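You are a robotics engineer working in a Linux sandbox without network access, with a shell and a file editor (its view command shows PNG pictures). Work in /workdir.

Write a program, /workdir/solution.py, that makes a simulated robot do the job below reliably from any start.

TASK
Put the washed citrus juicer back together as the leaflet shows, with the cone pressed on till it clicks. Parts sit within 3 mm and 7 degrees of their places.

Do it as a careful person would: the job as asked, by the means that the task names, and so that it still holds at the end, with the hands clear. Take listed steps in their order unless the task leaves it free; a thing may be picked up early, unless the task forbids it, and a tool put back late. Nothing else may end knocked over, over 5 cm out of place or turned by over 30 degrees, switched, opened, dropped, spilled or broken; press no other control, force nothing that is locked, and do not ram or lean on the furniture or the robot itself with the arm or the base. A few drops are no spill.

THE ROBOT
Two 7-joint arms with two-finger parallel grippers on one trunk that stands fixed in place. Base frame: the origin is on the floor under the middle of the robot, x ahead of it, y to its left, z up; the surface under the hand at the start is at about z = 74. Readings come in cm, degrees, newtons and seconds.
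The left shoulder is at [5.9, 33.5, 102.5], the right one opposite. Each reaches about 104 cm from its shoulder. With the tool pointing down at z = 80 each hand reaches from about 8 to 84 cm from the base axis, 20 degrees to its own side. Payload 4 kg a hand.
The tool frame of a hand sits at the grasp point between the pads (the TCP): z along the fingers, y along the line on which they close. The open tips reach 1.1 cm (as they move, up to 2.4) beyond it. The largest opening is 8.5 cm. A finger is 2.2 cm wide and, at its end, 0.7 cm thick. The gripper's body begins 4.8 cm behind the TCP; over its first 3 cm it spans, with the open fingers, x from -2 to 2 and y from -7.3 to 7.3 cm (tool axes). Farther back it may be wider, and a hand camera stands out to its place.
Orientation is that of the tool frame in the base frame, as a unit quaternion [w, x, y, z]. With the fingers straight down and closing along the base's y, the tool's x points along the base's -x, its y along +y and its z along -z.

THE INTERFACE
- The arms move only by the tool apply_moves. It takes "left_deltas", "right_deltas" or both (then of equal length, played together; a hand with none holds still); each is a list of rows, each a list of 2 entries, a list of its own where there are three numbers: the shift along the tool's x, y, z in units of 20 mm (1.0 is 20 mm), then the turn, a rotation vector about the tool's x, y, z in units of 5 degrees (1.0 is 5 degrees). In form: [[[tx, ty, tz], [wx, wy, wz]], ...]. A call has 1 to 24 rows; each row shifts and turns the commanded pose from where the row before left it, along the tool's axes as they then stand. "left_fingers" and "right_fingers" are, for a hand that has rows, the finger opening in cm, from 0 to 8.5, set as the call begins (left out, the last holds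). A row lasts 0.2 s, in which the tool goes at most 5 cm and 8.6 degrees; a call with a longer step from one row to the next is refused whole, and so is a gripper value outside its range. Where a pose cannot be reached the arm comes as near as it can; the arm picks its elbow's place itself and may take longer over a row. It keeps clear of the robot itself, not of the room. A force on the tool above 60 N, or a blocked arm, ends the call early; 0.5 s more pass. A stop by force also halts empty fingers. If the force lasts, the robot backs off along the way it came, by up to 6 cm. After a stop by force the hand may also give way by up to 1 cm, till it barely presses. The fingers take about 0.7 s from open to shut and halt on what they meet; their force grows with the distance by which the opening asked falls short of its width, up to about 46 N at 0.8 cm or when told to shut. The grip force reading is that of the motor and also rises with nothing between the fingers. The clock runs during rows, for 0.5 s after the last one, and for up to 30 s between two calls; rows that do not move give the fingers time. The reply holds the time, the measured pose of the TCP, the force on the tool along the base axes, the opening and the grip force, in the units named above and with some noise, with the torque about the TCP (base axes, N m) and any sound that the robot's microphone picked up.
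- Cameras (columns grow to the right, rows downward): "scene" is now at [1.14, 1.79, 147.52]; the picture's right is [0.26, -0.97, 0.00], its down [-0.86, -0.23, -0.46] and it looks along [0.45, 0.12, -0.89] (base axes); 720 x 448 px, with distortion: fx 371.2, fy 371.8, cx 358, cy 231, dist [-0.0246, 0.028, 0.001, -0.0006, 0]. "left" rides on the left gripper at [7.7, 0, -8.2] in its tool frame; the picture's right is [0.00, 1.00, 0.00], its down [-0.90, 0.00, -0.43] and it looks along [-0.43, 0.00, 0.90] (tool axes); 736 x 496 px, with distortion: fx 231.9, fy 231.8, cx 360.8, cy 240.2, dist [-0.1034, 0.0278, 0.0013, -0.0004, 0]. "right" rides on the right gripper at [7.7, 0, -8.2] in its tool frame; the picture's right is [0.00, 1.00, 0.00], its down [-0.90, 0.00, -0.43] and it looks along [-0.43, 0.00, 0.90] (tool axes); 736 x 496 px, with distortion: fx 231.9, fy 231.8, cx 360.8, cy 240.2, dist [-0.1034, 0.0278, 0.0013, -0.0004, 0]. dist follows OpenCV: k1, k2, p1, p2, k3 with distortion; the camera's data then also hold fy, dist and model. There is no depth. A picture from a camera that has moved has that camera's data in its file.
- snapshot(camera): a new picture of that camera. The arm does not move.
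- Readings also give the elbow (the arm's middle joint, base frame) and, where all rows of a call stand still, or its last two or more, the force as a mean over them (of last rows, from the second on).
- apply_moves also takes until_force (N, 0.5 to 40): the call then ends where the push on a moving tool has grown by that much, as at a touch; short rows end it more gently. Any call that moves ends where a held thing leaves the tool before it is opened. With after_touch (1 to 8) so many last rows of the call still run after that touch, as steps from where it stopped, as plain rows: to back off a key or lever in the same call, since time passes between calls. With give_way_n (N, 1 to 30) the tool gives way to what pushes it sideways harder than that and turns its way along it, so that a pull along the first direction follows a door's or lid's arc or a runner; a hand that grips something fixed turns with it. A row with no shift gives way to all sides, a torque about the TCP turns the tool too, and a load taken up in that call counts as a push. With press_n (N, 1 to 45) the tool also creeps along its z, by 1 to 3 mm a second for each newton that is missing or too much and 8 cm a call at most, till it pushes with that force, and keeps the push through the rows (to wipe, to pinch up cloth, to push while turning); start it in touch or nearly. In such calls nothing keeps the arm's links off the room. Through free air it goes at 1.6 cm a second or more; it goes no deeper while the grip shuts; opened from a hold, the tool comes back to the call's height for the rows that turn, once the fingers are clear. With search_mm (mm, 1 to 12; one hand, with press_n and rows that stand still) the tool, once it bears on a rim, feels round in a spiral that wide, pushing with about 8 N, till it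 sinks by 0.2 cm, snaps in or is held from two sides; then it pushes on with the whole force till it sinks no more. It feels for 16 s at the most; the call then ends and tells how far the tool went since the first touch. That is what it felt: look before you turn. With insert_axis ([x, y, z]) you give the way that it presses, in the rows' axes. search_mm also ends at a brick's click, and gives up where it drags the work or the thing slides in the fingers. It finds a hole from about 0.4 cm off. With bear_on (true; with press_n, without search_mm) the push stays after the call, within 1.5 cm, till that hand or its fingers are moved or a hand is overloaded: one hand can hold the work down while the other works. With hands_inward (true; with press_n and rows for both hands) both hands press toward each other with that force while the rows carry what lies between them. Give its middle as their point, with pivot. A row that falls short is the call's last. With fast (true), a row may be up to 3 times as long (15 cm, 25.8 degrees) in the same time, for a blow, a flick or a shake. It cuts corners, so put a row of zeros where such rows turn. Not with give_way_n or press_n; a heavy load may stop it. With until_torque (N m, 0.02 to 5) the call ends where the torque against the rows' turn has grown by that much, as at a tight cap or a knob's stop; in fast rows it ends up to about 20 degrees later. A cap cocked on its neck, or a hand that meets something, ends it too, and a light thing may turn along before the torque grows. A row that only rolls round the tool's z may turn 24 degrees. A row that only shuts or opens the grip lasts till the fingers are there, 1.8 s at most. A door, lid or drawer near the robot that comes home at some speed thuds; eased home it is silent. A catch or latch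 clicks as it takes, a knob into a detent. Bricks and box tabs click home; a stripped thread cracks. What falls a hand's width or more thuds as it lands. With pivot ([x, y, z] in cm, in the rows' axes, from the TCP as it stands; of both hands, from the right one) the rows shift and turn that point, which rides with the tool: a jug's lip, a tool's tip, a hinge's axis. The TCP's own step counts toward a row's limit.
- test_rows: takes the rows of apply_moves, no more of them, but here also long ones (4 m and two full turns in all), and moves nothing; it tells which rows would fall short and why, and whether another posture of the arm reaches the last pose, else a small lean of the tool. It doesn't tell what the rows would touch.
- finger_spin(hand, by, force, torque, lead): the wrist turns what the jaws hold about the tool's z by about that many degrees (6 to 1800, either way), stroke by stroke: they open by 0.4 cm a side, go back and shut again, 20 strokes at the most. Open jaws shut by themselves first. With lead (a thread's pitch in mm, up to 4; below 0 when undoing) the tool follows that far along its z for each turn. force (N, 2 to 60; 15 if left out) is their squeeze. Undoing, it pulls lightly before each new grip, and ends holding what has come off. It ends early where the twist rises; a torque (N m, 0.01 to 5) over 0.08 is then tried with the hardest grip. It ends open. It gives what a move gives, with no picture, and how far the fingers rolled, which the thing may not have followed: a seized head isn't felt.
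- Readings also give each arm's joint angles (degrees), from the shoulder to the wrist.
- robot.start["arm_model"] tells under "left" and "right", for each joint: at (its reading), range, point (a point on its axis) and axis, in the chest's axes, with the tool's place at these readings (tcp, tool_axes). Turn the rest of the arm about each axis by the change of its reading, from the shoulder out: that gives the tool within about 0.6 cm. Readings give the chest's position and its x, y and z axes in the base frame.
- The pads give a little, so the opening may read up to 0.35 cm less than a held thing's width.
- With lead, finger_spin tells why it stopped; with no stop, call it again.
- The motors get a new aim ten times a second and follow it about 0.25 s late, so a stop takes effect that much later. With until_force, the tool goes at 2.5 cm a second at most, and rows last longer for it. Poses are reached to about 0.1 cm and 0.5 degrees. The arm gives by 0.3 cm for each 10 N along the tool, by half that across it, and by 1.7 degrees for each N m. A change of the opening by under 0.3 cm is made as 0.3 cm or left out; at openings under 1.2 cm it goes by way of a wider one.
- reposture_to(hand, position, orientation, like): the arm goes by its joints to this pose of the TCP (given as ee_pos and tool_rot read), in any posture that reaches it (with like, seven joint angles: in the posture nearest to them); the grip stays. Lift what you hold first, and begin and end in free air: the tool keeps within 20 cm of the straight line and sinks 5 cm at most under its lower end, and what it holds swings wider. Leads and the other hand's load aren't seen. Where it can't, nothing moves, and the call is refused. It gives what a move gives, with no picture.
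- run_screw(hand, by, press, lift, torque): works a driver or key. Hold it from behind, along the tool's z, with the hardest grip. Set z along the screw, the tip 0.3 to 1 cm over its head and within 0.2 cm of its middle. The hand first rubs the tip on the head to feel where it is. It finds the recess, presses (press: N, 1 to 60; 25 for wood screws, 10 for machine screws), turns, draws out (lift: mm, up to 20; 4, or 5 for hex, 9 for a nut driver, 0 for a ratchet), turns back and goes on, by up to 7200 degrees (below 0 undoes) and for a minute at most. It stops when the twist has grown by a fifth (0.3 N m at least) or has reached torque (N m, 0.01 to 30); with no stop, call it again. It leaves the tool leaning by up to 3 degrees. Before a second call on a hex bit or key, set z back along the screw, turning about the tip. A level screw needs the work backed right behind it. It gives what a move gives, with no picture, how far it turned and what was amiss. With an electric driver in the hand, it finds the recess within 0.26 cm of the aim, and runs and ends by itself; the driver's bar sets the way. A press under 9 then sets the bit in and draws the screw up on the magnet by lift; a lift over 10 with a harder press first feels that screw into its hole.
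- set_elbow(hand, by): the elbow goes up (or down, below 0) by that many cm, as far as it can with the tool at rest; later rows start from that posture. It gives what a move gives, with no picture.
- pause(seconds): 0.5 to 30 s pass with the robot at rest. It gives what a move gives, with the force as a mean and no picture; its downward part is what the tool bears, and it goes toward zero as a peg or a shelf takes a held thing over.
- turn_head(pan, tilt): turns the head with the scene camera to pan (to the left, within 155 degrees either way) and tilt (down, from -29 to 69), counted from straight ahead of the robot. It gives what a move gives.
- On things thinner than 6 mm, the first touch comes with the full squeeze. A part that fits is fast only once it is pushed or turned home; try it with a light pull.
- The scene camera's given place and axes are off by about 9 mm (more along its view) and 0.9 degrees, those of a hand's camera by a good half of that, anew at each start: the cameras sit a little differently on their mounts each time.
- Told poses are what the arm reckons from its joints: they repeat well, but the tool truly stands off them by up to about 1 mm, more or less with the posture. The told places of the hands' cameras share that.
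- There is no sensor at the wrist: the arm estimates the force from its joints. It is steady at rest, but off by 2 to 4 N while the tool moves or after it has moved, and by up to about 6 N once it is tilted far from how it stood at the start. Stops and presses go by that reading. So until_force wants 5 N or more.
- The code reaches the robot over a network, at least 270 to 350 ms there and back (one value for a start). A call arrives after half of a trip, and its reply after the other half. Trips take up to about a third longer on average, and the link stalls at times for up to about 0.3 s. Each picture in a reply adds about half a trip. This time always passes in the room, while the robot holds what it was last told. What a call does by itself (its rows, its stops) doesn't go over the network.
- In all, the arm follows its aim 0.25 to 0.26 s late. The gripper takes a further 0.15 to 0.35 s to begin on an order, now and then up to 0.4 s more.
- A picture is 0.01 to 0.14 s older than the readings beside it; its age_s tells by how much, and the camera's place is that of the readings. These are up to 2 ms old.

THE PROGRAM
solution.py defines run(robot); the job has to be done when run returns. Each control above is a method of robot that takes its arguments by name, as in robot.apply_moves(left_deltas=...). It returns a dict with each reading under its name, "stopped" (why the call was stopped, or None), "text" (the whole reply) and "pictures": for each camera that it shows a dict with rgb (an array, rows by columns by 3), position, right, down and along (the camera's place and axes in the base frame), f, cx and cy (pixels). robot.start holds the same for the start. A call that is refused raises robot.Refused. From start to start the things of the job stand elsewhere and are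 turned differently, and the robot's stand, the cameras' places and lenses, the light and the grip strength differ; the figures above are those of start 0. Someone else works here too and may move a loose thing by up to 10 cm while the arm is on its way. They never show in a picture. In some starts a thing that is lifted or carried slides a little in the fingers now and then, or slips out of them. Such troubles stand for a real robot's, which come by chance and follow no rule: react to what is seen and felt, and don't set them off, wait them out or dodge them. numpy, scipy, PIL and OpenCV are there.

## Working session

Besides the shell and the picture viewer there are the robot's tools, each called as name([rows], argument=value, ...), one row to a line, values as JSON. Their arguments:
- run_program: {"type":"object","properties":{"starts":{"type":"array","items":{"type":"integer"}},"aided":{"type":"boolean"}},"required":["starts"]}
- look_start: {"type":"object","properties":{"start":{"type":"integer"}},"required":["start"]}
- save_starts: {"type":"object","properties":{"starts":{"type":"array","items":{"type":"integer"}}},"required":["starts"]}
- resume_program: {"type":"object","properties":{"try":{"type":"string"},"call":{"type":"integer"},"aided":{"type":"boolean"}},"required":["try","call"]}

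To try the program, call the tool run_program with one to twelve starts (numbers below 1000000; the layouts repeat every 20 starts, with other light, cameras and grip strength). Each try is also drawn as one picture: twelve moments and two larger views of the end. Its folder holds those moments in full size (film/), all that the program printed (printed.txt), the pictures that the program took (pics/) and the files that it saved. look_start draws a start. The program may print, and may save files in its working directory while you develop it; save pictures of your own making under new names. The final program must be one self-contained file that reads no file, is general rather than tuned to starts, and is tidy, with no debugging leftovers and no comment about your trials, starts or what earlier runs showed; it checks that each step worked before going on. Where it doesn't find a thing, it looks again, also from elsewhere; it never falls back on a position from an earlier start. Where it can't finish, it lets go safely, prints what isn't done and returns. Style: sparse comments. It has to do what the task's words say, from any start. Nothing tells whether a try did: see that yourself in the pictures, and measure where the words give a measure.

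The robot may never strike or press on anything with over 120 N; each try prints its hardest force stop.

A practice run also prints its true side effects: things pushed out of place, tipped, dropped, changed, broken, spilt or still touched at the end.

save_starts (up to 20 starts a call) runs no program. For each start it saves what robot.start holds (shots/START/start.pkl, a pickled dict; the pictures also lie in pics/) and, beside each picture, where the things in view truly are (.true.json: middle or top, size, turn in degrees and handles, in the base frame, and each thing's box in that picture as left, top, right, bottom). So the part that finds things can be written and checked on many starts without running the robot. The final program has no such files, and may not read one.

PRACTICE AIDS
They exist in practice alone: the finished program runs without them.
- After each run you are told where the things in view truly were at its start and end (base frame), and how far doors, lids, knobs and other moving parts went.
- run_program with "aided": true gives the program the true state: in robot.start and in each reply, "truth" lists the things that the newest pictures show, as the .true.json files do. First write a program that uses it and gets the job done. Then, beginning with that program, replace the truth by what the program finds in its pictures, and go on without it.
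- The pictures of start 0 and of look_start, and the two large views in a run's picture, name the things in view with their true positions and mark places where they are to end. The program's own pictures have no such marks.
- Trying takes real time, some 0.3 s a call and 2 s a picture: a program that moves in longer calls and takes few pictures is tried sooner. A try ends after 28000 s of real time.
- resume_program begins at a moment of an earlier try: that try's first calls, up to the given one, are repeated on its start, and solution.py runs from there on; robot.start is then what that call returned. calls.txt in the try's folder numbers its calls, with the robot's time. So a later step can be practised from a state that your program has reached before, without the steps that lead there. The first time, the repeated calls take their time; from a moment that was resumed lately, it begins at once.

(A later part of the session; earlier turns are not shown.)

View /workdir/work/a.png

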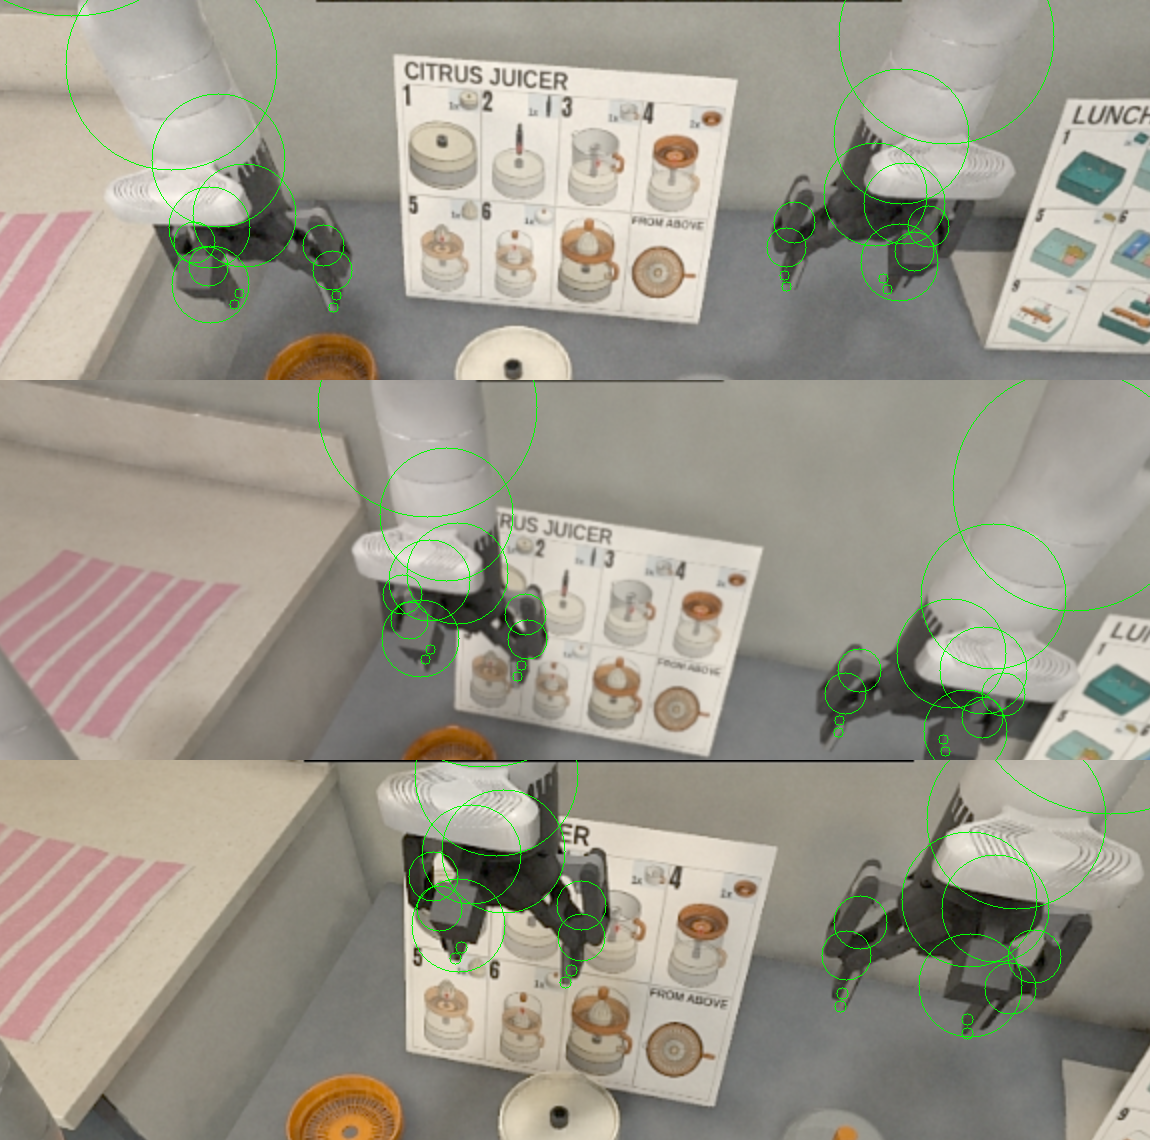

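```bash
cd /workdir; ls; ls work work/src; cat work/src/a_geo.py work/src/b_view.py
```

```text
pics
runs
shots
solution.py
start0
work
work:
a.png
b.png
c.png
c1.py
c2.py
c3.py
cal0.npy
col.py
col2.py
crop.py
dev.py
e1.py
e2.py
e3.py
e4.py
e5.py
e6.py
e7.py
e8.py
e9.py
geo.py
joints.py
lib0.py
lib1.py
lib2.py
m0.png
m1.png
m2.png
m3.png
m4.png
mont.py
show.py
src
summ.py
t1.py
t2.py
t3.py
t4.py
t5.py
t6.py
t7.py
t8.py

work/src:
a_geo.py
b_view.py
c_fit.py
d_parts.py
e_arm.py
"""Assembles the citrus juicer with the left arm. Units: cm, degrees, newtons."""
from dataclasses import dataclass
from functools import cache, cached_property

import cv2
import numpy as np
from scipy.ndimage import gaussian_filter1d, map_coordinates
from scipy.optimize import least_squares
from scipy.spatial.transform import Rotation

TABLE = 74.0
UP = np.array([0.0, 0.0, 1.0])
DOWN = np.diag([-1.0, 1.0, -1.0])


# ---------------------------------------------------------------- geometry

def turn(vector):
    return Rotation.from_rotvec(np.asarray(vector, float), degrees=True).as_matrix()


def turn_vector(matrix):
    return Rotation.from_matrix(matrix).as_rotvec(degrees=True)


def pointing(yaw, lean=0.0):
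    """Fingers down, hand camera looking along yaw; the wrist leans that way too."""
    return turn(yaw * UP) @ turn([0, lean, 0]) @ DOWN


def heading(v):
    return np.degrees(np.arctan2(v[1], v[0]))


def level(yaw):
    return np.array([np.cos(np.radians(yaw)), np.sin(np.radians(yaw)), 0.0])


def wrap(angle):
    return (angle + 180) % 360 - 180


def length(v):
    return np.linalg.norm(v, axis=-1)


class Pose:
    def __init__(self, p=(0, 0, 0), R=None):
        self.p = np.array(p, float)
        self.R = np.eye(3) if R is None else R

    def __call__(self, points):
        return np.asarray(points, float) @ self.R.T + self.p

    def __matmul__(self, other):
        return Pose(self(other.p), self.R @ other.R)

    def inverse(self):
        return Pose(-self.R.T @ self.p, self.R.T)

    def shifted(self, by):
        return Pose(self.p + by, self.R)

    def turned(self, vector, about):
        R = turn(vector)
        return Pose(about + R @ (self.p - about), R @ self.R)

    @property
    def axis(self):
        return self.R[:, 2]

    @property
    def tilt(self):
        return np.degrees(np.arccos(np.clip(self.R[2, 2], -1, 1)))


def rings(*profile, n=72):
    a = np.arange(n) * 2 * np.pi / n
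    return np.vstack([np.c_[r * np.cos(a), r * np.sin(a), np.full(n, h)] for r, h in profile])


def rod(radius, *ends):
    ball = rings(*[(np.cos(a), np.sin(a)) for a in np.linspace(-1.35, 1.35, 7)], n=16)
    return np.vstack([radius * ball + (x, 0, h) for x, h in ends])


def finger_reach(opening):
    return 2.4 - 1.3 * (opening / 8.5) ** 2.3


def finger_blocks(opening):
    """Corner points of convex blocks that cover the gripper, in the tool frame."""
    y, z = opening / 2, finger_reach(opening)
    sides = [(1.1, [(y, z), (y + 0.7, z), (y, z - 4), (y + 1.3, z - 4)]),
             (1.9, [(y, z - 4.6), (y + 2.5, z - 4.5), (0, -9), (6, -9)]),
             (1.9, [(0, -6.3), (3.7, -6.3), (0, -9), (3.7, -9)])]
    return [np.array([(x, s * b, c) for x in (-half, half) for b, c in corners])
            for s in (-1, 1) for half, corners in sides]


# ---------------------------------------------------------------- pictures

LENS = Pose([7.7, 0, -8.2], turn([0, -25.5, 0]) @ turn([0, 0, 90]))


class Camera:
    """What is learnt about a camera: its colour balance and how it sits on its mount."""

    def __init__(self, picture):
        self.mount = np.zeros(6)
        self.slack = 0.8
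        self.grey = np.ones(3)
        view = View(picture, self)
        x, y = np.mgrid[28:58, -25:42]
        uv = view.project(np.c_[x.ravel(), y.ravel(), np.full(x.size, TABLE)])
        column, row = uv[view.sees(uv)].astype(int).T
        self.grey = np.median(view.rgb[row, column], axis=0)


class View:
    def __init__(self, picture, camera, tcp=None, opening=0.0):
        self.camera = camera
        self.rgb = (np.asarray(picture["rgb"]) / camera.grey).astype(np.float32)
        axes = np.array([picture[k] for k in ("right", "down", "along")], float).T
        self.told = Pose(picture["position"], Rotation.from_matrix(axes).as_matrix())
        self.focal = np.array([picture["f"], picture.get("fy", picture["f"])])
        self.centre = np.array([picture["cx"], picture["cy"]])
        self.dist = np.array(picture.get("dist", [0] * 5), float)
        self.hidden = np.zeros(self.rgb.shape[:2], np.uint8)
        if tcp is not None:
            self.hand = Pose(tcp, self.told.R @ LENS.R.T)
            self.told = self.hand @ LENS
            for block in finger_blocks(opening):
                self.hide(self.hand(block))

    def pose(self, mount=None):
        mount = self.camera.mount if mount is None else mount
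        return self.told @ Pose(mount[:3], turn(mount[3:]))

    def project(self, points, mount=None):
        q = self.pose(mount).inverse()(points)
        depth = np.maximum(q[..., 2], 0.2 * length(q))
        x, y = q[..., 0] / depth, q[..., 1] / depth
        k1, k2, p1, p2, k3 = self.dist
        r2 = x * x + y * y
        g = 1 + r2 * (k1 + r2 * (k2 + r2 * k3))
        return self.centre + self.focal * np.stack([x * g + 2 * p1 * x * y + p2 * (r2 + 2 * x * x),
                                                    y * g + 2 * p2 * x * y + p1 * (r2 + 2 * y * y)], -1)

    def hide(self, points):
        hull = cv2.convexHull(np.round(self.project(points)).astype(np.int32))
        cv2.fillConvexPoly(self.hidden, hull, 1)
        cv2.polylines(self.hidden, [hull], True, 1, 5)

    def sees(self, uv):
        size = np.array(self.hidden.shape[::-1])
        inside = np.all((uv > 3) & (uv < size - 4), axis=-1)
        at = np.clip(np.round(uv), 0, size - 1).astype(int)
        return inside & (self.hidden[at[..., 1], at[..., 0]] == 0)

    # Channels whose steps mark the parts' edges.
    @cached_property
    def light(self):
        return self.rgb.mean(axis=2)

    @cached_property
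    def dark(self):
        return -np.sqrt(self.light)

    @cached_property
    def red(self):
        return self.rgb[..., 0] - self.rgb[..., 2]

    @cached_property
    def pale(self):
        return 2 * self.red + 0.3 * self.light

    @cached_property
    def glint(self):
        return 3 * self.light

    @cached_property
    def shade(self):
        return -self.glint

    @cached_property
    def gap(self):
        return -self.red
```

```bash
cd /workdir; cat work/src/c_fit.py work/src/d_parts.py
```

```text
# ---------------------------------------------------------------- fitting outlines

def outline(view, pose, points, count=100):
    """Points along the silhouette of a convex piece, with their pixels and outward normals."""
    uv = view.project(pose(points))
    hull = cv2.convexHull(uv.astype(np.float32), returnPoints=False).ravel()
    after = np.roll(hull, -1)
    sides = uv[after] - uv[hull]
    ends = np.cumsum(length(sides))
    along = np.linspace(0, ends[-1], int(np.clip(ends[-1] / 2.5, 12, count)), endpoint=False)
    k = np.searchsorted(ends, along, side="right")
    back = ((ends[k] - along) / length(sides[k]))[:, None]
    normals = sides[k][:, ::-1] * (1, -1) / length(sides[k])[:, None]
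    samples = points[hull[k]] * back + points[after[k]] * (1 - back)
    return samples, view.project(pose(samples)), normals, uv[hull].astype(np.float32)


def nearest_steps(image, uv, normals, reach):
    """Distance along each normal to where the image falls most steeply, and whether it does."""
    t = np.arange(-reach - 1.5, reach + 1.6, 0.5)
    line = uv[:, None] + t[:, None] * normals[:, None]
    across = normals[:, None, ::-1] * (1, -1)
    values = sum(map_coordinates(image, (line + s * across).T[::-1], order=1, mode="nearest").T
                 for s in (-1, 0, 1)) / 3
    fall = -2 * gaussian_filter1d(values, 1.2, axis=1, order=1, mode="nearest")
    a, b, c = fall[:, :-2], fall[:, 1:-1], fall[:, 2:]
    peaks = b * ((b > a) & (b >= c)) * np.exp(-0.5 * (t[1:-1] / reach) ** 2)
    k = (np.arange(len(uv)), peaks.argmax(axis=1))
    bend = np.minimum(a[k] - 2 * b[k] + c[k], -1e-9)
    return t[1:-1][k[1]] + np.clip(0.25 * (a[k] - c[k]) / bend, -0.5, 0.5), (peaks[k] > 0) & (b[k] > 0.03)


def match_edges(view, pieces, pose, reach, floor):
    """Pairs the part's visible outline points with edges in the picture."""
    lines = [outline(view, pose, points) for _, points in pieces]
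    found = []
    for (channel, _), (samples, uv, normals, hull) in zip(pieces, lines):
        keep = view.sees(uv) & (pose(samples)[:, 2] > floor)
        for (other, _), (*_, cover) in zip(pieces, lines):
            if other == channel in ("dark", "red") and cover is not hull:
                keep &= [cv2.pointPolygonTest(cover, tuple(q), True) < -0.5 for q in uv]
        if keep.any():
            offset, real = nearest_steps(getattr(view, channel), uv[keep], normals[keep], reach)
            found.append((samples[keep], uv[keep] + offset[:, None] * normals[keep], normals[keep], real))
    if not found:
        return np.zeros((0, 3)), np.zeros((0, 2)), np.zeros((0, 2)), np.zeros(0, bool)
    return [np.concatenate(column) for column in zip(*found)]


def fit(pieces, pose, views, spread, reach=(6, 3, 1.5), frame=None, floor=0.0, calibrate=False):
    """Moves a pose onto the edges seen in the views. spread is its prior spread (shift, turn)
    in the axes and about the origin of frame. Returns it with each view's share of edge found."""
    frame = frame or Pose(pose.p)
    spread = np.r_[spread, [0.6] * 6 if calibrate else []]
    free = np.flatnonzero(spread)
    mount = views[0].camera.mount

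    def unpack(x):
        full = np.zeros(len(spread))
        full[free] = x * spread[free]
        moved = pose.turned(frame.R @ full[3:6], frame.p).shifted(frame.R @ full[:3])
        return moved, full[6:] if calibrate else None

    def errors(moved, trial):
        return [((view.project(moved(samples), trial) - edges) * normals).sum(axis=1)
                for view, (samples, edges, normals, _) in zip(views, matches)]

    def residuals(x):
        e = np.concatenate([e[m[3]] for e, m in zip(errors(*unpack(x)), matches)]) / (0.25 * width)
        return np.r_[0.5 * np.sign(e) * np.sqrt(np.log1p(e * e)), x]

    x = np.zeros(len(free))
    if calibrate:
        x[-6:] = mount / spread[-6:]
    for width in reach:
        matches = [match_edges(view, pieces, unpack(x)[0], width, floor) for view in views]
        if len(free):
            x = least_squares(residuals, x, method="lm", max_nfev=15 * len(free), ftol=1e-4).x
        if calibrate:
            mount[:] = unpack(x)[1]
    shares = [np.sum(m[3] & (abs(e) < 0.8)) / max(len(e), 25) for e, m in zip(errors(*unpack(x)), matches)]
    return unpack(x)[0], shares


# ---------------------------------------------------------------- the parts

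@dataclass
class Part:
    radius: float
    height: float
    seat: float = 0.0       # its underside above the table, when in place
    pinch: float = 0.0      # how high up the pads take it
    offset: float = 0.0     # how far from its axis
    depth: float = 0.0      # how far beyond the TCP
    lowest: float = 0.0     # how far down the finger tips may go
    width: float = 0.0      # the opening when it is held
    opening: float = 0.0    # the opening to come down with
    lean: float = 0.0       # how far the hand may lean from its axis


PARTS = {
    "base": Part(7.2, 7.8),
    "spindle": Part(0.9, 8.8, 6.2, 5.2, 0.0, 0.9, 1.8, 1.67, 4.0, 90),
    "jug": Part(7.0, 6.8, 6.2, 4.4, 0.0, 1.2, 0.7, 3.04, 4.6, 20),
    "strainer": Part(7.05, 3.0, 12.0, 2.3, 6.85, 1.75, 1.65, 0.4, 2.5, 0),
    "cone": Part(2.85, 5.2, 12.8, 1.2, 0.0, 1.2, 0.25, 5.58, 7.3, 70),
    "cover": Part(6.6, 7.7, 13.4, 6.9, 0.0, 1.2, 5.9, 2.38, 5.0, 30),
}

# A part's frame stands at the middle of its underside; the jug's x points along its handle.
SHAPES = {
    "base": [("light", rings((7.0, 7.0), (7.14, 4.05))), ("dark", rings((1.11, 7.8), (1.11, 6.3), n=24))],
    "spindle": [("dark", rings((0.58, 0), (0.58, 1.8), n=24)), ("dark", rings((0.8, 1.8), (0.8, 6.5), n=24)),
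                ("dark", rings((0.53, 6.5), (0.53, 8.47), (0.38, 8.8), n=24))],
    "jug": [("glint", rings((6.82, 6.8))), ("shade", rings((6.52, 6.8))), ("glint", rings((6.13, 0.45))),
            ("glint", rings((1.54, 5.58), n=24)), ("shade", rings((1.23, 5.58), n=24)),
            ("red", rod(0.59, (7.2, 5.9), (9.3, 5.85))), ("red", rod(0.59, (9.9, 5.2), (9.9, 2.4))),
            ("red", rod(0.59, (7.2, 1.65), (9.35, 1.8)))],
    "strainer": [("red", rings((7.03, 3.0), (6.96, 0.9), (5.75, 0))), ("gap", rings((1.01, 0.36), n=24))],
    "cone": [("pale", rings((2.73, 0), (2.83, 1), (2.72, 2), (2.36, 3), (1.94, 3.8), (1.43, 4.5),
                            (0.88, 5), (0.1, 5.2), n=36))],
    "cover": [("red", rings((1.16, 5.9), (1.16, 7.5), (1.06, 7.7), n=24)),
              ("glint", rings((6.4, 0), (6.6, 2), (6.5, 3.5), (5.95, 4.5), (5.06, 5.4)))],
}

# What surrounds an upright part's axis: (colour, height, inner radius, outer radius, share wanted).
LOOKS = {
    "base": [("bright", 6.6, 3.0, 6.6, 0.95), ("dull", 7.4, 0, 0.7, 0.9), ("dull", 7.0, 8.5, 10, 0.4)],
    "spindle": [("wood", 1.6, 1.5, 2.7, 0.8), ("grey", 1.6, 4.8, 5.8, 0.95)],
    "jug": [("rim", 6.8, 6.5, 6.85, 0.8), ("orange", 4.5, 7.5, 11, 0.012), ("grey", 3.0, 0, 6.0, 0.7)],
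    "strainer": [("orange", 2.4, 5.6, 6.8, 0.98), ("orange", 0.4, 3.0, 5.0, 0.3), ("other", 3.0, 7.6, 9.0, 0.95)],
    "cone": [("cream", 2.0, 0, 2.6, 0.98), ("grey", 2.0, 3.8, 4.8, 0.9)],
    "cover": [("orange", 7.0, 0, 1.1, 0.98), ("grey", 6.5, 2.3, 4.5, 0.98)],
}


def colour_mask(rgb, colour):
    r, g, b = np.moveaxis(rgb, -1, 0)
    warm, light, yellow = (r - b) / (r + 0.15), rgb.mean(axis=-1), g / (r + 1e-3)
    if colour == "rim":
        return np.clip((light - cv2.GaussianBlur(light, (0, 0), 1.5)) / 0.02, -1, 1) * (warm < 0.3)
    orange = (warm > 0.48) & (yellow > 0.33) & (yellow < 0.66)
    bright = (light > 1.15) & (warm > 0.04) & (warm < 0.4)
    return {"orange": orange, "other": ~orange, "bright": bright, "dull": ~bright,
            "wood": (warm > 0.28) & (yellow > 0.66) & (yellow < 0.88),
            "cream": (warm > 0.11) & (warm < 0.36) & (yellow > 0.84) & (light > 0.55),
            "grey": (warm < 0.11) & (light > 0.35) & (light < 1.9)}[colour]


def candidates(name, view, z):
    """Places where an upright part with its underside at z may stand, with scores, the best first."""
    cell = 0.25
    x, y = np.mgrid[12:80:cell, -42:66:cell]
    smooth = cv2.GaussianBlur(view.rgb, (0, 0), 0.7)
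    score = np.ones(x.shape)
    for colour, height, inner, outer, wanted in LOOKS[name]:
        uv = view.project(np.stack([x, y, np.full(x.shape, z + height)], -1)).astype(np.float32)
        seen = view.sees(uv).astype(np.float32)
        mask = colour_mask(cv2.remap(smooth, uv, None, cv2.INTER_LINEAR), colour) * seen
        n = int(outer / cell)
        radius = cell * np.hypot(*np.mgrid[-n:n + 1, -n:n + 1])
        ring = ((radius >= inner) & (radius <= outer)).astype(np.float32)
        hits, area = (cv2.filter2D(m, -1, ring / ring.sum(), borderType=cv2.BORDER_CONSTANT) for m in (mask, seen))
        share = hits / np.maximum(area, 0.6) / wanted
        score *= np.clip(share, 0, 1) * (1 + 0.01 * np.clip(share, 0, 2))
    found = []
    while len(found) < 4 and score.max() > 0.3:
        k = np.unravel_index(score.argmax(), score.shape)
        found.append((score[k], np.array([x[k], y[k], z])))
        score[np.hypot(x - x[k], y - y[k]) < 4] = 0
    return found


def handle_heading(view, place):
    angles = np.arange(0, 360, 3)
    handle = np.vstack([points[::6] for _, points in SHAPES["jug"][-3:]]) * (1, 0.5, 1)
    uv = view.project(np.array([Pose(place, turn(a * UP))(handle) for a in angles])).astype(np.float32)
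    hits = colour_mask(cv2.remap(view.rgb, uv, None, cv2.INTER_LINEAR), "orange")
    return angles[hits.mean(axis=1).argmax()]


def sightings(name, view, z):
    """Upright poses of a part whose colours and outline both match the view, the best first."""
    found = []
    slack = view.camera.slack
    for score, place in candidates(name, view, z):
        pose = Pose(place, turn(UP * handle_heading(view, place)) if name == "jug" else None)
        pixels = view.focal[0] / length(place - view.pose().p)
        pose, (share,) = fit(SHAPES[name], pose, [view], [1, 1, slack, slack, slack, 5 * (name == "jug")],
                             reach=(pixels, 0.5 * pixels, 2.5, 1.5), floor=hidden_below(name, pose))
        if score * share > 0.2:
            found.append((score * share, Pose([*pose.p[:2], z], turn(UP * heading(pose.R[:, 0])))))
    return sorted(found, key=lambda f: -f[0])


def hidden_below(name, pose):
    """A standing spindle has its foot out of sight."""
    return pose.p[2] + 1.7 if name == "spindle" and pose.tilt < 10 else 0.0
```

```bash
cd /workdir; cat work/src/e_arm.py; cat work/dev.py
```

```text
# ---------------------------------------------------------------- the arm

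SHOULDER = np.array([5.9, 33.5, 102.5])
UPPER_ARM, FOREARM, WRIST = 42.0, 40.0, 31.0
STILL = [[0.0, 0.0, 0.0], [0.0, 0.0, 0.0]]


class Missed(Exception):
    """A step went wrong and can be tried again."""


class Dropped(Missed):
    pass


class Unfinished(Exception):
    pass


def posture(hand):
    """With the elbow up: the wrist's bearing and distance, its bend, and the hand's roll (0 to 360)."""
    wrist = hand.p - WRIST * hand.axis - SHOULDER
    distance, side = length(wrist), level(heading(wrist) + 90)
    droop = np.arccos(np.clip((distance ** 2 + FOREARM ** 2 - UPPER_ARM ** 2) / (2 * distance * FOREARM), -1, 1))
    forearm = turn(side * np.degrees(droop)) @ wrist / distance
    hinge = np.cross(forearm, hand.axis)
    hinge = (hinge * np.copysign(1, hinge @ side) + 0.1 * side) @ hand.R
    return heading(wrist), distance, np.degrees(np.arccos(forearm @ hand.axis)), (90 + heading(hinge) - 180) % 360


def strain(hand):
    """Grows as a pose nears the arm's limits; over 10 it is hardly reached."""
    _, distance, bend, roll = posture(hand)
    over = np.array([(36 - distance) / 2.5, (distance - 66) / 3.5, (bend - 90) / 7, (abs(roll - 180) - 125) / 15])
    return np.sum(np.maximum(over, 0) ** 2) + 0.3 * abs(roll - 180) / 180


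def swing_twist(R):
    _, _, z, w = Rotation.from_matrix(R @ DOWN).as_quat()
    yaw = np.degrees(2 * np.arctan2(z, w))
    return turn_vector(R @ DOWN @ turn(-yaw * UP)), yaw


class Arm:
    def __init__(self, robot, side):
        self.robot, self.side, self.state = robot, side, robot.start
        self.aim = self.pose
        self.holding = None
        self.sounds = ""

    def read(self, key):
        return self.state[f"{self.side}_{key}"]

    @property
    def pose(self):
        w, x, y, z = self.read("tool_rot")
        return Pose(self.read("ee_pos"), Rotation.from_quat([x, y, z, w]).as_matrix())

    def take(self, reply):
        self.state = reply
        self.sounds += str(reply.get("heard") or "")
        if reply["stopped"]:
            self.aim = self.pose
        if self.holding and self.read("opening") < 0.35 * self.holding:
            self.holding = None
            raise Dropped
        return reply["stopped"]

    def send(self, rows, fingers=None, **options):
        options[self.side + "_deltas"] = rows
        if fingers is not None:
            options[self.side + "_fingers"] = float(fingers)
        return self.take(self.robot.apply_moves(**options))

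    def set_fingers(self, opening):
        self.holding = None
        self.send([STILL], opening)

    def rows_to(self, goal, step):
        """Rows from the aim to goal that turn the hand the way its last joint has room for."""
        (swing, yaw), (swing_to, yaw_to) = swing_twist(self.aim.R), swing_twist(goal.R)
        spin, shift = wrap(yaw_to - yaw), goal.p - self.aim.p
        if self.side == "left" and (abs(spin) > 15 or length(shift[:2]) > 8):
            bearing, _, _, roll = posture(goal)
            needed = bearing + roll - posture(self.aim)[0] - (180 - self.read("joint angles")[6])
            spin = needed + wrap(spin - needed)
        count = int(np.ceil(max(length(shift) / step, (abs(spin) + length(swing_to - swing)) / 8, 1)))
        frames = [turn(swing + f * (swing_to - swing)) @ pointing(yaw + f * spin)
                  for f in np.linspace(0, 1, count + 1)]
        return [[(shift @ a / count / 2).tolist(), (turn_vector(a.T @ b) / 5).tolist()]
                for a, b in zip(frames, frames[1:])]

    def move(self, goal, step=4.0, fingers=None, touch=None):
        """Goes to goal in a straight line. With touch (a force), tells whether it met something first."""
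        options = {"until_force": touch} if touch else {}
        for _ in range(3):
            rows = self.rows_to(goal, step) + [STILL]
            self.aim, stop = goal, None
            while rows and not stop:
                stop, rows = self.send(rows[:24], fingers, **options), rows[24:]
            if not stop or "left the tool" not in stop:
                break
        if stop and touch and "force" in stop:
            return True
        miss = length(self.pose.p - goal.p) + 0.1 * length(turn_vector(self.pose.R @ goal.R.T))
        if miss > 0.4:
            self.aim = self.pose
        if miss > 1.2:
            note("short", goal.p, self.pose.p, miss, self.read("joint angles"), stop)  #DEV
            raise Missed("the arm could not get there")
        return False

    def ease_down(self, goal, point):
        """Comes down to goal in short steps, each trimming the hand's error at a point of the tool frame."""
        for height in (0.9, 0.45, 0.0):
            if height < 0.9:
                error = (self.aim(point) - self.pose(point)) * (1, 1, 0)
                note("   trim", error[:2])  #DEV
                self.aim = self.aim.shifted(-error)
            self.move(goal.shifted(height * UP), step=1.0, touch=8 if height < 0.9 else None)

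    def rise(self, z):
        if z > self.aim.p[2] + 0.05:
            self.move(Pose([*self.aim.p[:2], z], self.aim.R), step=2.0 if self.holding else 3.0)

    def straighten(self):
        """Takes up the elbow-up posture in free air, with the last joint in the middle of its range."""
        self.rise(106)
        goal = Pose([42, 20, 108], pointing(90))
        bearing, _, bend, roll = posture(goal)
        x, y, z, w = Rotation.from_matrix(goal.R).as_quat()
        self.take(self.robot.reposture_to(hand=self.side, position=goal.p.tolist(), orientation=[w, x, y, z],
                                          like=[-bearing, 10, 0, 90, 0, bend, 180 - roll]))
        self.aim = self.pose


def hand_spheres(opening):
    """Centres and radii that cover the hand and wrist, in the tool frame; the finger tips come first."""
    y = opening / 2
    spheres = np.array([(x, s * (y + 0.35), finger_reach(opening) - 0.5, 0.5) for x in (-0.7, 0.7) for s in (-1, 1)]
                       + [(0, s * (y + 1.3), z, 1.8) for z in (-3.3, -6) for s in (-1, 1)]
                       + [(8.3, 0, -9.5, 2.9), (5, 0, -12, 3), (0, 0, -9, 4.2), (0, 0, -14, 5),
                          (0, 0, -21, 7), (0, 0, -31, 8)])
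    return spheres[:, :3], spheres[:, 3]


def grip_on(name, pose, twist, lean):
    """The hand's pose that pinches a part, turned about its axis by twist and leaning from it by lean."""
    part = PARTS[name]
    R = pointing(twist, lean)
    hand = Pose(part.pinch * UP + part.offset * R[:, 1] - part.depth * R[:, 2], R)
    tips = [(x, 0, finger_reach(part.width)) for x in (-1.1, 1.1)]
    hand = pose @ hand.shifted(UP * max(0, part.lowest - hand(tips)[:, 2].min()))
    return hand.shifted(UP * max(0, pose(body(name))[:, 2].min() + 0.15 - hand(tips)[:, 2].min()))


@cache
def body(name):
    return np.vstack([points[::3] for _, points in SHAPES[name]])
import sys,glob,pickle,json,os
for f in sorted(glob.glob('/workdir/work/src/*.py')): exec(compile(open(f).read(),f,'exec'))
np.set_printoptions(precision=2,suppress=True,linewidth=170)
KEY=dict(base='motor',spindle='drive',jug='juice jug',strainer='strainer',cone='cone',cover='dust cover',holder='holder')
def qm(q): return Rotation.from_quat([q[1],q[2],q[3],q[0]]).as_matrix()
_c={}
def cams(run):
    if run not in _c:
        d={}
        for c in ('left','scene'):
            j=json.load(open(f'{run}/pics/000_{c}.json')); j['rgb']=cv2.imread(f'{run}/pics/000_{c}.png')[...,::-1]
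            d[c]=Camera(j)
        if os.path.exists(run+'/mount.npy'): d['left'].mount[:]=np.load(run+'/mount.npy')
        _c[run]=d
    return _c[run]
def camtcp(pic): return (Pose(pic['position'],np.array([pic[k] for k in ('right','down','along')]).T)@LENS.inverse()).p
def views(pat):
    out=[]
    for f in sorted(glob.glob(pat)):
        d=pickle.load(open(f,'rb')); l=d['last']; run=os.path.dirname(f)
        if d['cam']=='right': continue
        v=View(d['pic'],cams(run)[d['cam']],l['left_ee_pos'] if d['cam']=='left' and d.get('settled') else None if d['cam']!='left' else camtcp(d['pic']),l['left_opening'])
        v.name=f; v.last=l; v.truth=d['r'].get('truth') or []; v.raw=d['pic']['rgb']; v.cam=d['cam']; out.append(v)
    return out
HH=dict(base=7.8,spindle=8.8,jug=6.8,strainer=3.0,cone=5.2,cover=7.7,holder=2.0)
def true(v,name):
    t=[t for t in v.truth if KEY[name] in t['name']]
    if not t: return None
    t=t[0]; c=np.array(t['centre'],float); c[2]-=HH[name]/2
    if abs(c[2]-74)<0.11: c[2]=74
    if name=='jug': c-=1.45*level(t['yaw'])
    p=Pose(c,turn(t['yaw']*UP)); p.t=t; return p
def draw(v,items,size=460,g=0.7,box=None,mask=False,label=''):
    im=(255*(np.asarray(v.raw)/255)**g).astype(np.uint8)[...,::-1].copy()
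    if mask: im[v.hidden>0]=im[v.hidden>0]//2+np.array([0,60,0],np.uint8)
    P=[]
    for pieces,pose in items:
        for ch,pts in pieces: P.append(outline(v,pose,pts,70)[1])
    if box is None:
        al=np.clip(np.vstack(P),0,[735,495]); c=(al.max(0)+al.min(0))/2; h=(al.max(0)-al.min(0)).max()/2+10
    else: c=np.array(box[:2],float); h=box[2]
    s=size/(2*h); M=np.array([[s,0,size/2-s*c[0]],[0,s,size/2-s*c[1]]])
    im=cv2.warpAffine(im,M,(size,size),flags=cv2.INTER_CUBIC)
    cols=[(0,255,0),(255,0,0),(0,0,255),(255,255,0),(255,0,255),(0,255,255)]
    for k,uv in enumerate(P):
        for u in uv@M[:,:2].T+M[:,2]:
            if abs(u).max()<3000: cv2.circle(im,tuple(np.round(u*16).astype(int)),14,cols[k%6],-1,cv2.LINE_AA,4)
    cv2.putText(im,(v.name.split('/')[-2][-7:]+' '+v.name.split('/')[-1][5:-4]+' '+label),(4,14),0,0.45,(0,255,255),1)
    return im
def tile(ims,cols,out):
    H=max(i.shape[0] for i in ims); W=max(i.shape[1] for i in ims)
    M=np.zeros((H*((len(ims)+cols-1)//cols),W*cols,3),np.uint8)
    for k,i in enumerate(ims): M[k//cols*H:k//cols*H+i.shape[0],k%cols*W:k%cols*W+i.shape[1]]=i
    cv2.imwrite(out,M)
RUNS=[r for r in sorted(glob.glob('/workdir/runs/01[01]_start*')) if not r.endswith(('t1','t10'))]
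```

```bash
cd /workdir; cat work/e9.py; cat work/lib2.py
```

```text
def xy(b, name):
    t = b.tr(name); c = np.array(t['centre'][:2])
    if name == 'jug':
        c = c - 1.45 * np.array([np.cos(np.radians(t['yaw'])), np.sin(np.radians(t['yaw']))])
    return c
def over(b, name, z, R, fingers=None, off=(0, 0), tag='', **kw):
    for i in range(3):
        c = xy(b, name)
        r = b.go(np.r_[c + off, z], R, fingers, **kw); b.snap('left', name + tag)
        if r['stopped']: print('   ', short(r)); break
        if np.linalg.norm(xy(b, name) - c) < 0.3: break
        print('   MOVED', name, c, xy(b, name))
    return xy(b, name)
def inhand(b, name):
    p, R = b.pose(); t = b.tr(name)
    v = R.T @ (np.r_[xy(b, name), t['centre'][2]] - p)
    return v
def log(b, name, tag):
    print(f'  {name} {tag}: inhand', np.round(inhand(b, name), 2), 'tilt', b.tr(name)['tilt'], 'yaw', b.tr(name)['yaw'], short(b.last)[:140])
def away(b, c, others):
    best = None
    for yaw in np.arange(30, 300, 10) + bearing(c):
        R = tool(yaw); pts = [c + R[:2, 0] * 9, c + R[:2, 1] * 7, c - R[:2, 1] * 7]
        m = min(np.linalg.norm(q - xy(b, o)) - r for q in pts for o, r in others)
        sc = min(m, 5) - 0.15 * max(q[0] - c[0] for q in pts) - 0.1 * max(q[1] - c[1] for q in pts)
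        if best is None or sc > best[0]: best = sc, yaw
    return best[1]
SPEC = dict(drive=(4.0, 80.5, 91.0, 88.8, 86.2), jug=(4.6, 79.6, 96.5, 96.3, 85.8), strainer=(2.5, 78.3, 95.0, 94.8, 89.8), cone=(7.3, 76.4, 93.0, 92.5, 89.1), cover=(5.0, 82.0, 101.5, 101.3, 95.0))
def do(b, name):
    op, zg, zc, zh, zs = SPEC[name]
    for attempt in range(3):
        c = xy(b, name); off = np.zeros(2)
        if b.tr(name)['tilt'] > 8 or abs(b.tr(name)['foot_top_z'][0] - 74.2) > 0.5:
            print('BADPOSE', b.ts(name)); b.go(np.r_[c, 104]); b.snap('left', 'bad'); b.snap('scene', 'bad'); return False
        R = tool(bearing(c) + 110)
        if name == 'drive' and np.linalg.norm(c - SH[:2]) < 30: R = tool(bearing(c) + 180, -18)
        if name == 'cone': R = tool(away(b, c, [('motor', 7.5), ('cover', 6.5)]))
        if name == 'cover': R = tool(bearing(c) + 180, 20 if np.linalg.norm(c - SH[:2]) > 60 else 0)
        if name == 'strainer':
            d = c - xy(b, 'motor'); d = d / np.linalg.norm(d) * 0.7 + [-1, 0]; d /= np.linalg.norm(d); off = 6.85 * d
            yaw = np.degrees(np.arctan2(d[1], d[0])) + 90
            R = tool(yaw) if 40 < (yaw - bearing(c)) % 360 < 220 else tool(yaw + 180)
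        b.go(np.r_[b.pose()[0][:2], max(zc, b.pose()[0][2])])
        over(b, name, max(zc, 95), R, op, off, 'high')
        c = over(b, name, zg + 6, R, op, off, 'low')
        c = over(b, name, zg + 0.01, R, op, off, 'at', step=1, until_force=8)
        b.call([Z], 0.0); log(b, name, 'grip')
        b.go(np.r_[c + off, zc], step=2); b.snap('left', name + 'lift'); log(b, name, 'lift')
        def lost(): return b.last['left_opening'] < 0.15 or np.linalg.norm(inhand(b, name)) > 10 or (b.last['stopped'] and 'left the tool' in b.last['stopped'])
        if not lost():
            m = xy(b, 'motor')
            if name == 'cover': R = tool(bearing(m) + 180, 20 if np.linalg.norm(c - SH[:2]) > 60 else 0)
            if name == 'drive': R = rot(UP, (b.tr('motor')['yaw'] - b.tr('drive')['yaw'] + 30) % 60 - 30) @ R
            if name == 'jug': R = rot(UP, np.clip((-90 - b.tr('jug')['yaw'] + 180) % 360 - 180, -60, 180)) @ R
            over(b, 'motor', zc, R, None, -(R @ inhand(b, name))[:2], '_' + name, step=2); log(b, name, 'carried')
        if not lost():
            over(b, 'motor', zh, R, None, -(R @ inhand(b, name))[:2], '_' + name + '2', step=2); log(b, name, 'hover')
        if lost():
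            b.last = b.r.pause(seconds=2); b.upd(b.last); b.call([Z], op); b.snap('scene', 'lost'); b.snap('left', 'lost'); print('LOST', b.ts(name)); b.cmd['left'] = b.pose()
            continue
        p = b.cmd['left'][0]
        b.go(np.r_[p[:2], zs - 1.2], until_force=7, step=0.5); b.snap('left', name + 'in'); log(b, name, 'in')
        b.call([Z], op if name != 'strainer' else 1.6); b.go(np.r_[p[:2], zs + 5], step=2); b.snap('left', name + 'done')
        if name == 'cone':
            b.go(np.r_[p[:2], 95.5], fingers=0); b.go(np.r_[p[:2], 93], until_force=7, step=0.5); print('  top', short(b.last))
            p, R = b.pose()
            for dz in (0.6, 1.0, 1.4, 1.8, 2.2):
                b.go(p - [0, 0, dz], step=0.15, give_way_n=30) if 0 else b.call([[[0, 0, (0.6 if dz == 0.6 else 0.4) / 8], [0, 0, 0]]] * 4)
                print('  press', short(b.last))
                if b.last.get('heard') or b.last['left_wrist_force'][2] > 45: break
            b.cmd['left'] = (p - [0, 0, dz], R)
            b.go(p + [0, 0, 4]); b.snap('left', 'pressed')
        print('DONE', name, 'rel', np.round(xy(b, name) - xy(b, 'motor'), 2), b.ts(name), 'baseyaw', b.tr('motor')['yaw'])
        return True
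import builtins
def print(*a):
    t=' '.join(map(str,a))
    with open('log.txt','a') as f: f.write(t+'\n')
    if t.lstrip().startswith(('LOST','MOVED','BAD','HEARD [\'thud')): builtins.print(t[:130])
def run(robot):
    b = Bot(robot)
    b.go([36, -48, 110], h='right')
    for yaw, d, z in [(40, 1, 90), (130, 4, 87), (220, -3, 92), (300, 2, 88)]:
        c = xy(b, 'motor'); R = tool(bearing(c) + yaw)
        b.go(np.r_[c - d * R[:2, 0], z], R); b.snap('left', 'cal')
        if np.linalg.norm(xy(b, 'motor') - c) > 0.3: print('   MOVED base', c, xy(b, 'motor'))
    for name in SPEC:
        if not do(b, name): break
    b.go(np.r_[b.pose()[0][:2], 106]); b.snap('left', 'end'); b.snap('scene', 'end')
import numpy as np, cv2, pickle
from scipy.spatial.transform import Rotation as Rot
DOWN = np.diag([-1.0, 1.0, -1.0]); UP = np.array([0, 0, 1.0])
SH = np.array([5.9, 33.5, 102.5])
def rot(axis, deg): return Rot.from_rotvec(np.radians(deg) * np.asarray(axis, float)).as_matrix()
def tool(yaw, pitch=0.0): return rot(UP, yaw) @ rot([0, 1, 0], pitch) @ DOWN
def qmat(q): return Rot.from_quat([q[1], q[2], q[3], q[0]]).as_matrix()
def bearing(p): return np.degrees(np.arctan2(p[1] - SH[1], p[0] - SH[0]))
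def split(p, R):
    x, y, z, w = Rot.from_matrix(R @ DOWN).as_quat()
    lo = bearing(p - 31 * R[:, 2]) - 6
    yaw = (np.degrees(2 * np.arctan2(z, w)) - lo) % 360 + lo
    return yaw, Rot.from_matrix(R @ DOWN @ rot(UP, -yaw)).as_rotvec()
Z = [[0.0, 0.0, 0.0], [0.0, 0.0, 0.0]]
def short(r, h='left'):
    return f"t {r['t']} p {r[h+'_ee_pos']} F {r[h+'_wrist_force']} op {r[h+'_opening']} gf {r[h+'_grasp_force']}" + (f" STOP {r['stopped'][28:70]}" if r['stopped'] else '') + ''.join(f' | {k}: {v}' for k, v in r.items() if not k.startswith(('left', 'right', 'chest', 'head', 'stopped')) and k not in ('t', 'text', 'truth', 'pictures', 'stopped'))
class Bot:
    def __init__(s, robot):
        s.r = robot; s.last = robot.start; s.n = 0; s.T = {}
        s.cmd = {h: s.pose(h) for h in ('left', 'right')}; s.upd(robot.start); s.yaw = 0.0
    def upd(s, r):
        for t in r.get('truth') or []: s.T[t['name']] = t
        if r.get('heard'): print('   HEARD', r['heard'])
    def tr(s, name):
        return [t for k, t in s.T.items() if name in k][0]
    def ts(s, *names):
        return ' ; '.join(f"{n} {s.tr(n)['centre']} yaw {s.tr(n)['yaw']} tilt {s.tr(n)['tilt']} z {s.tr(n)['foot_top_z'][0]}" for n in names)
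    def pose(s, h='left'):
        return np.array(s.last[h + '_ee_pos'], float), qmat(s.last[h + '_tool_rot'])
    def call(s, rows, fingers=None, h='left', **kw):
        a = {h + '_deltas': rows}
        if fingers is not None: a[h + '_fingers'] = fingers
        s.last = s.r.apply_moves(**a, **kw); s.upd(s.last)
        if s.last['stopped']: s.cmd[h] = s.pose(h)
        return s.last
    def go(s, p, R=None, fingers=None, step=4.0, h='left', turn=8.0, **kw):
        p0, R0 = s.cmd[h]
        R = R0 if R is None else R
        p = np.array(p, float)
        y0, s0 = split(p0, R0); y1, s1 = split(p, R)
        y0 += 360 * round((s.yaw - y0) / 360)
        if h == 'right': y1 = y0
        n = int(np.ceil(max(1e-6, np.linalg.norm(p - p0) / step, (abs(y1 - y0) + np.degrees(np.linalg.norm(s1 - s0))) / turn)))
        rows = []; Ra = R0
        for i in range(1, n + 1):
            f = i / n
            Rb = Rot.from_rotvec(s0 + f * (s1 - s0)).as_matrix() @ tool(y0 + f * (y1 - y0))
            rows.append([list(map(float, Ra.T @ (p - p0) / n / 2)), list(map(float, np.degrees(Rot.from_matrix(Ra.T @ Rb).as_rotvec()) / 5))]); Ra = Rb
        s.cmd[h] = (p, R)
        for i in range(0, len(rows), 24):
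            r = s.call(rows[i:i + 24], fingers, h, **kw)
            if r['stopped']: break
        if h == 'left': s.yaw = split(*s.pose())[0]
        e = s.pose(h)[0] - p
        if np.linalg.norm(e) > 0.25 and not r['stopped'] and not kw:
            if np.linalg.norm(e) > 0.8: print('   short by', np.round(e, 2), r[h + '_joint angles'])
            s.cmd[h] = s.pose(h)
        return r
    def snap(s, cam='left', tag=''):
        r = s.r.snapshot(camera=cam); s.upd(r)
        pic = r['pictures'][cam]
        s.n += 1
        d = {k: v for k, v in r.items() if k != 'pictures'}
        pickle.dump(dict(pic=pic, r=d, cam=cam, last={k: v for k, v in s.last.items() if k != 'pictures'}), open(f'snap_{s.n:02d}_{tag}.pkl', 'wb'))
        return r
```

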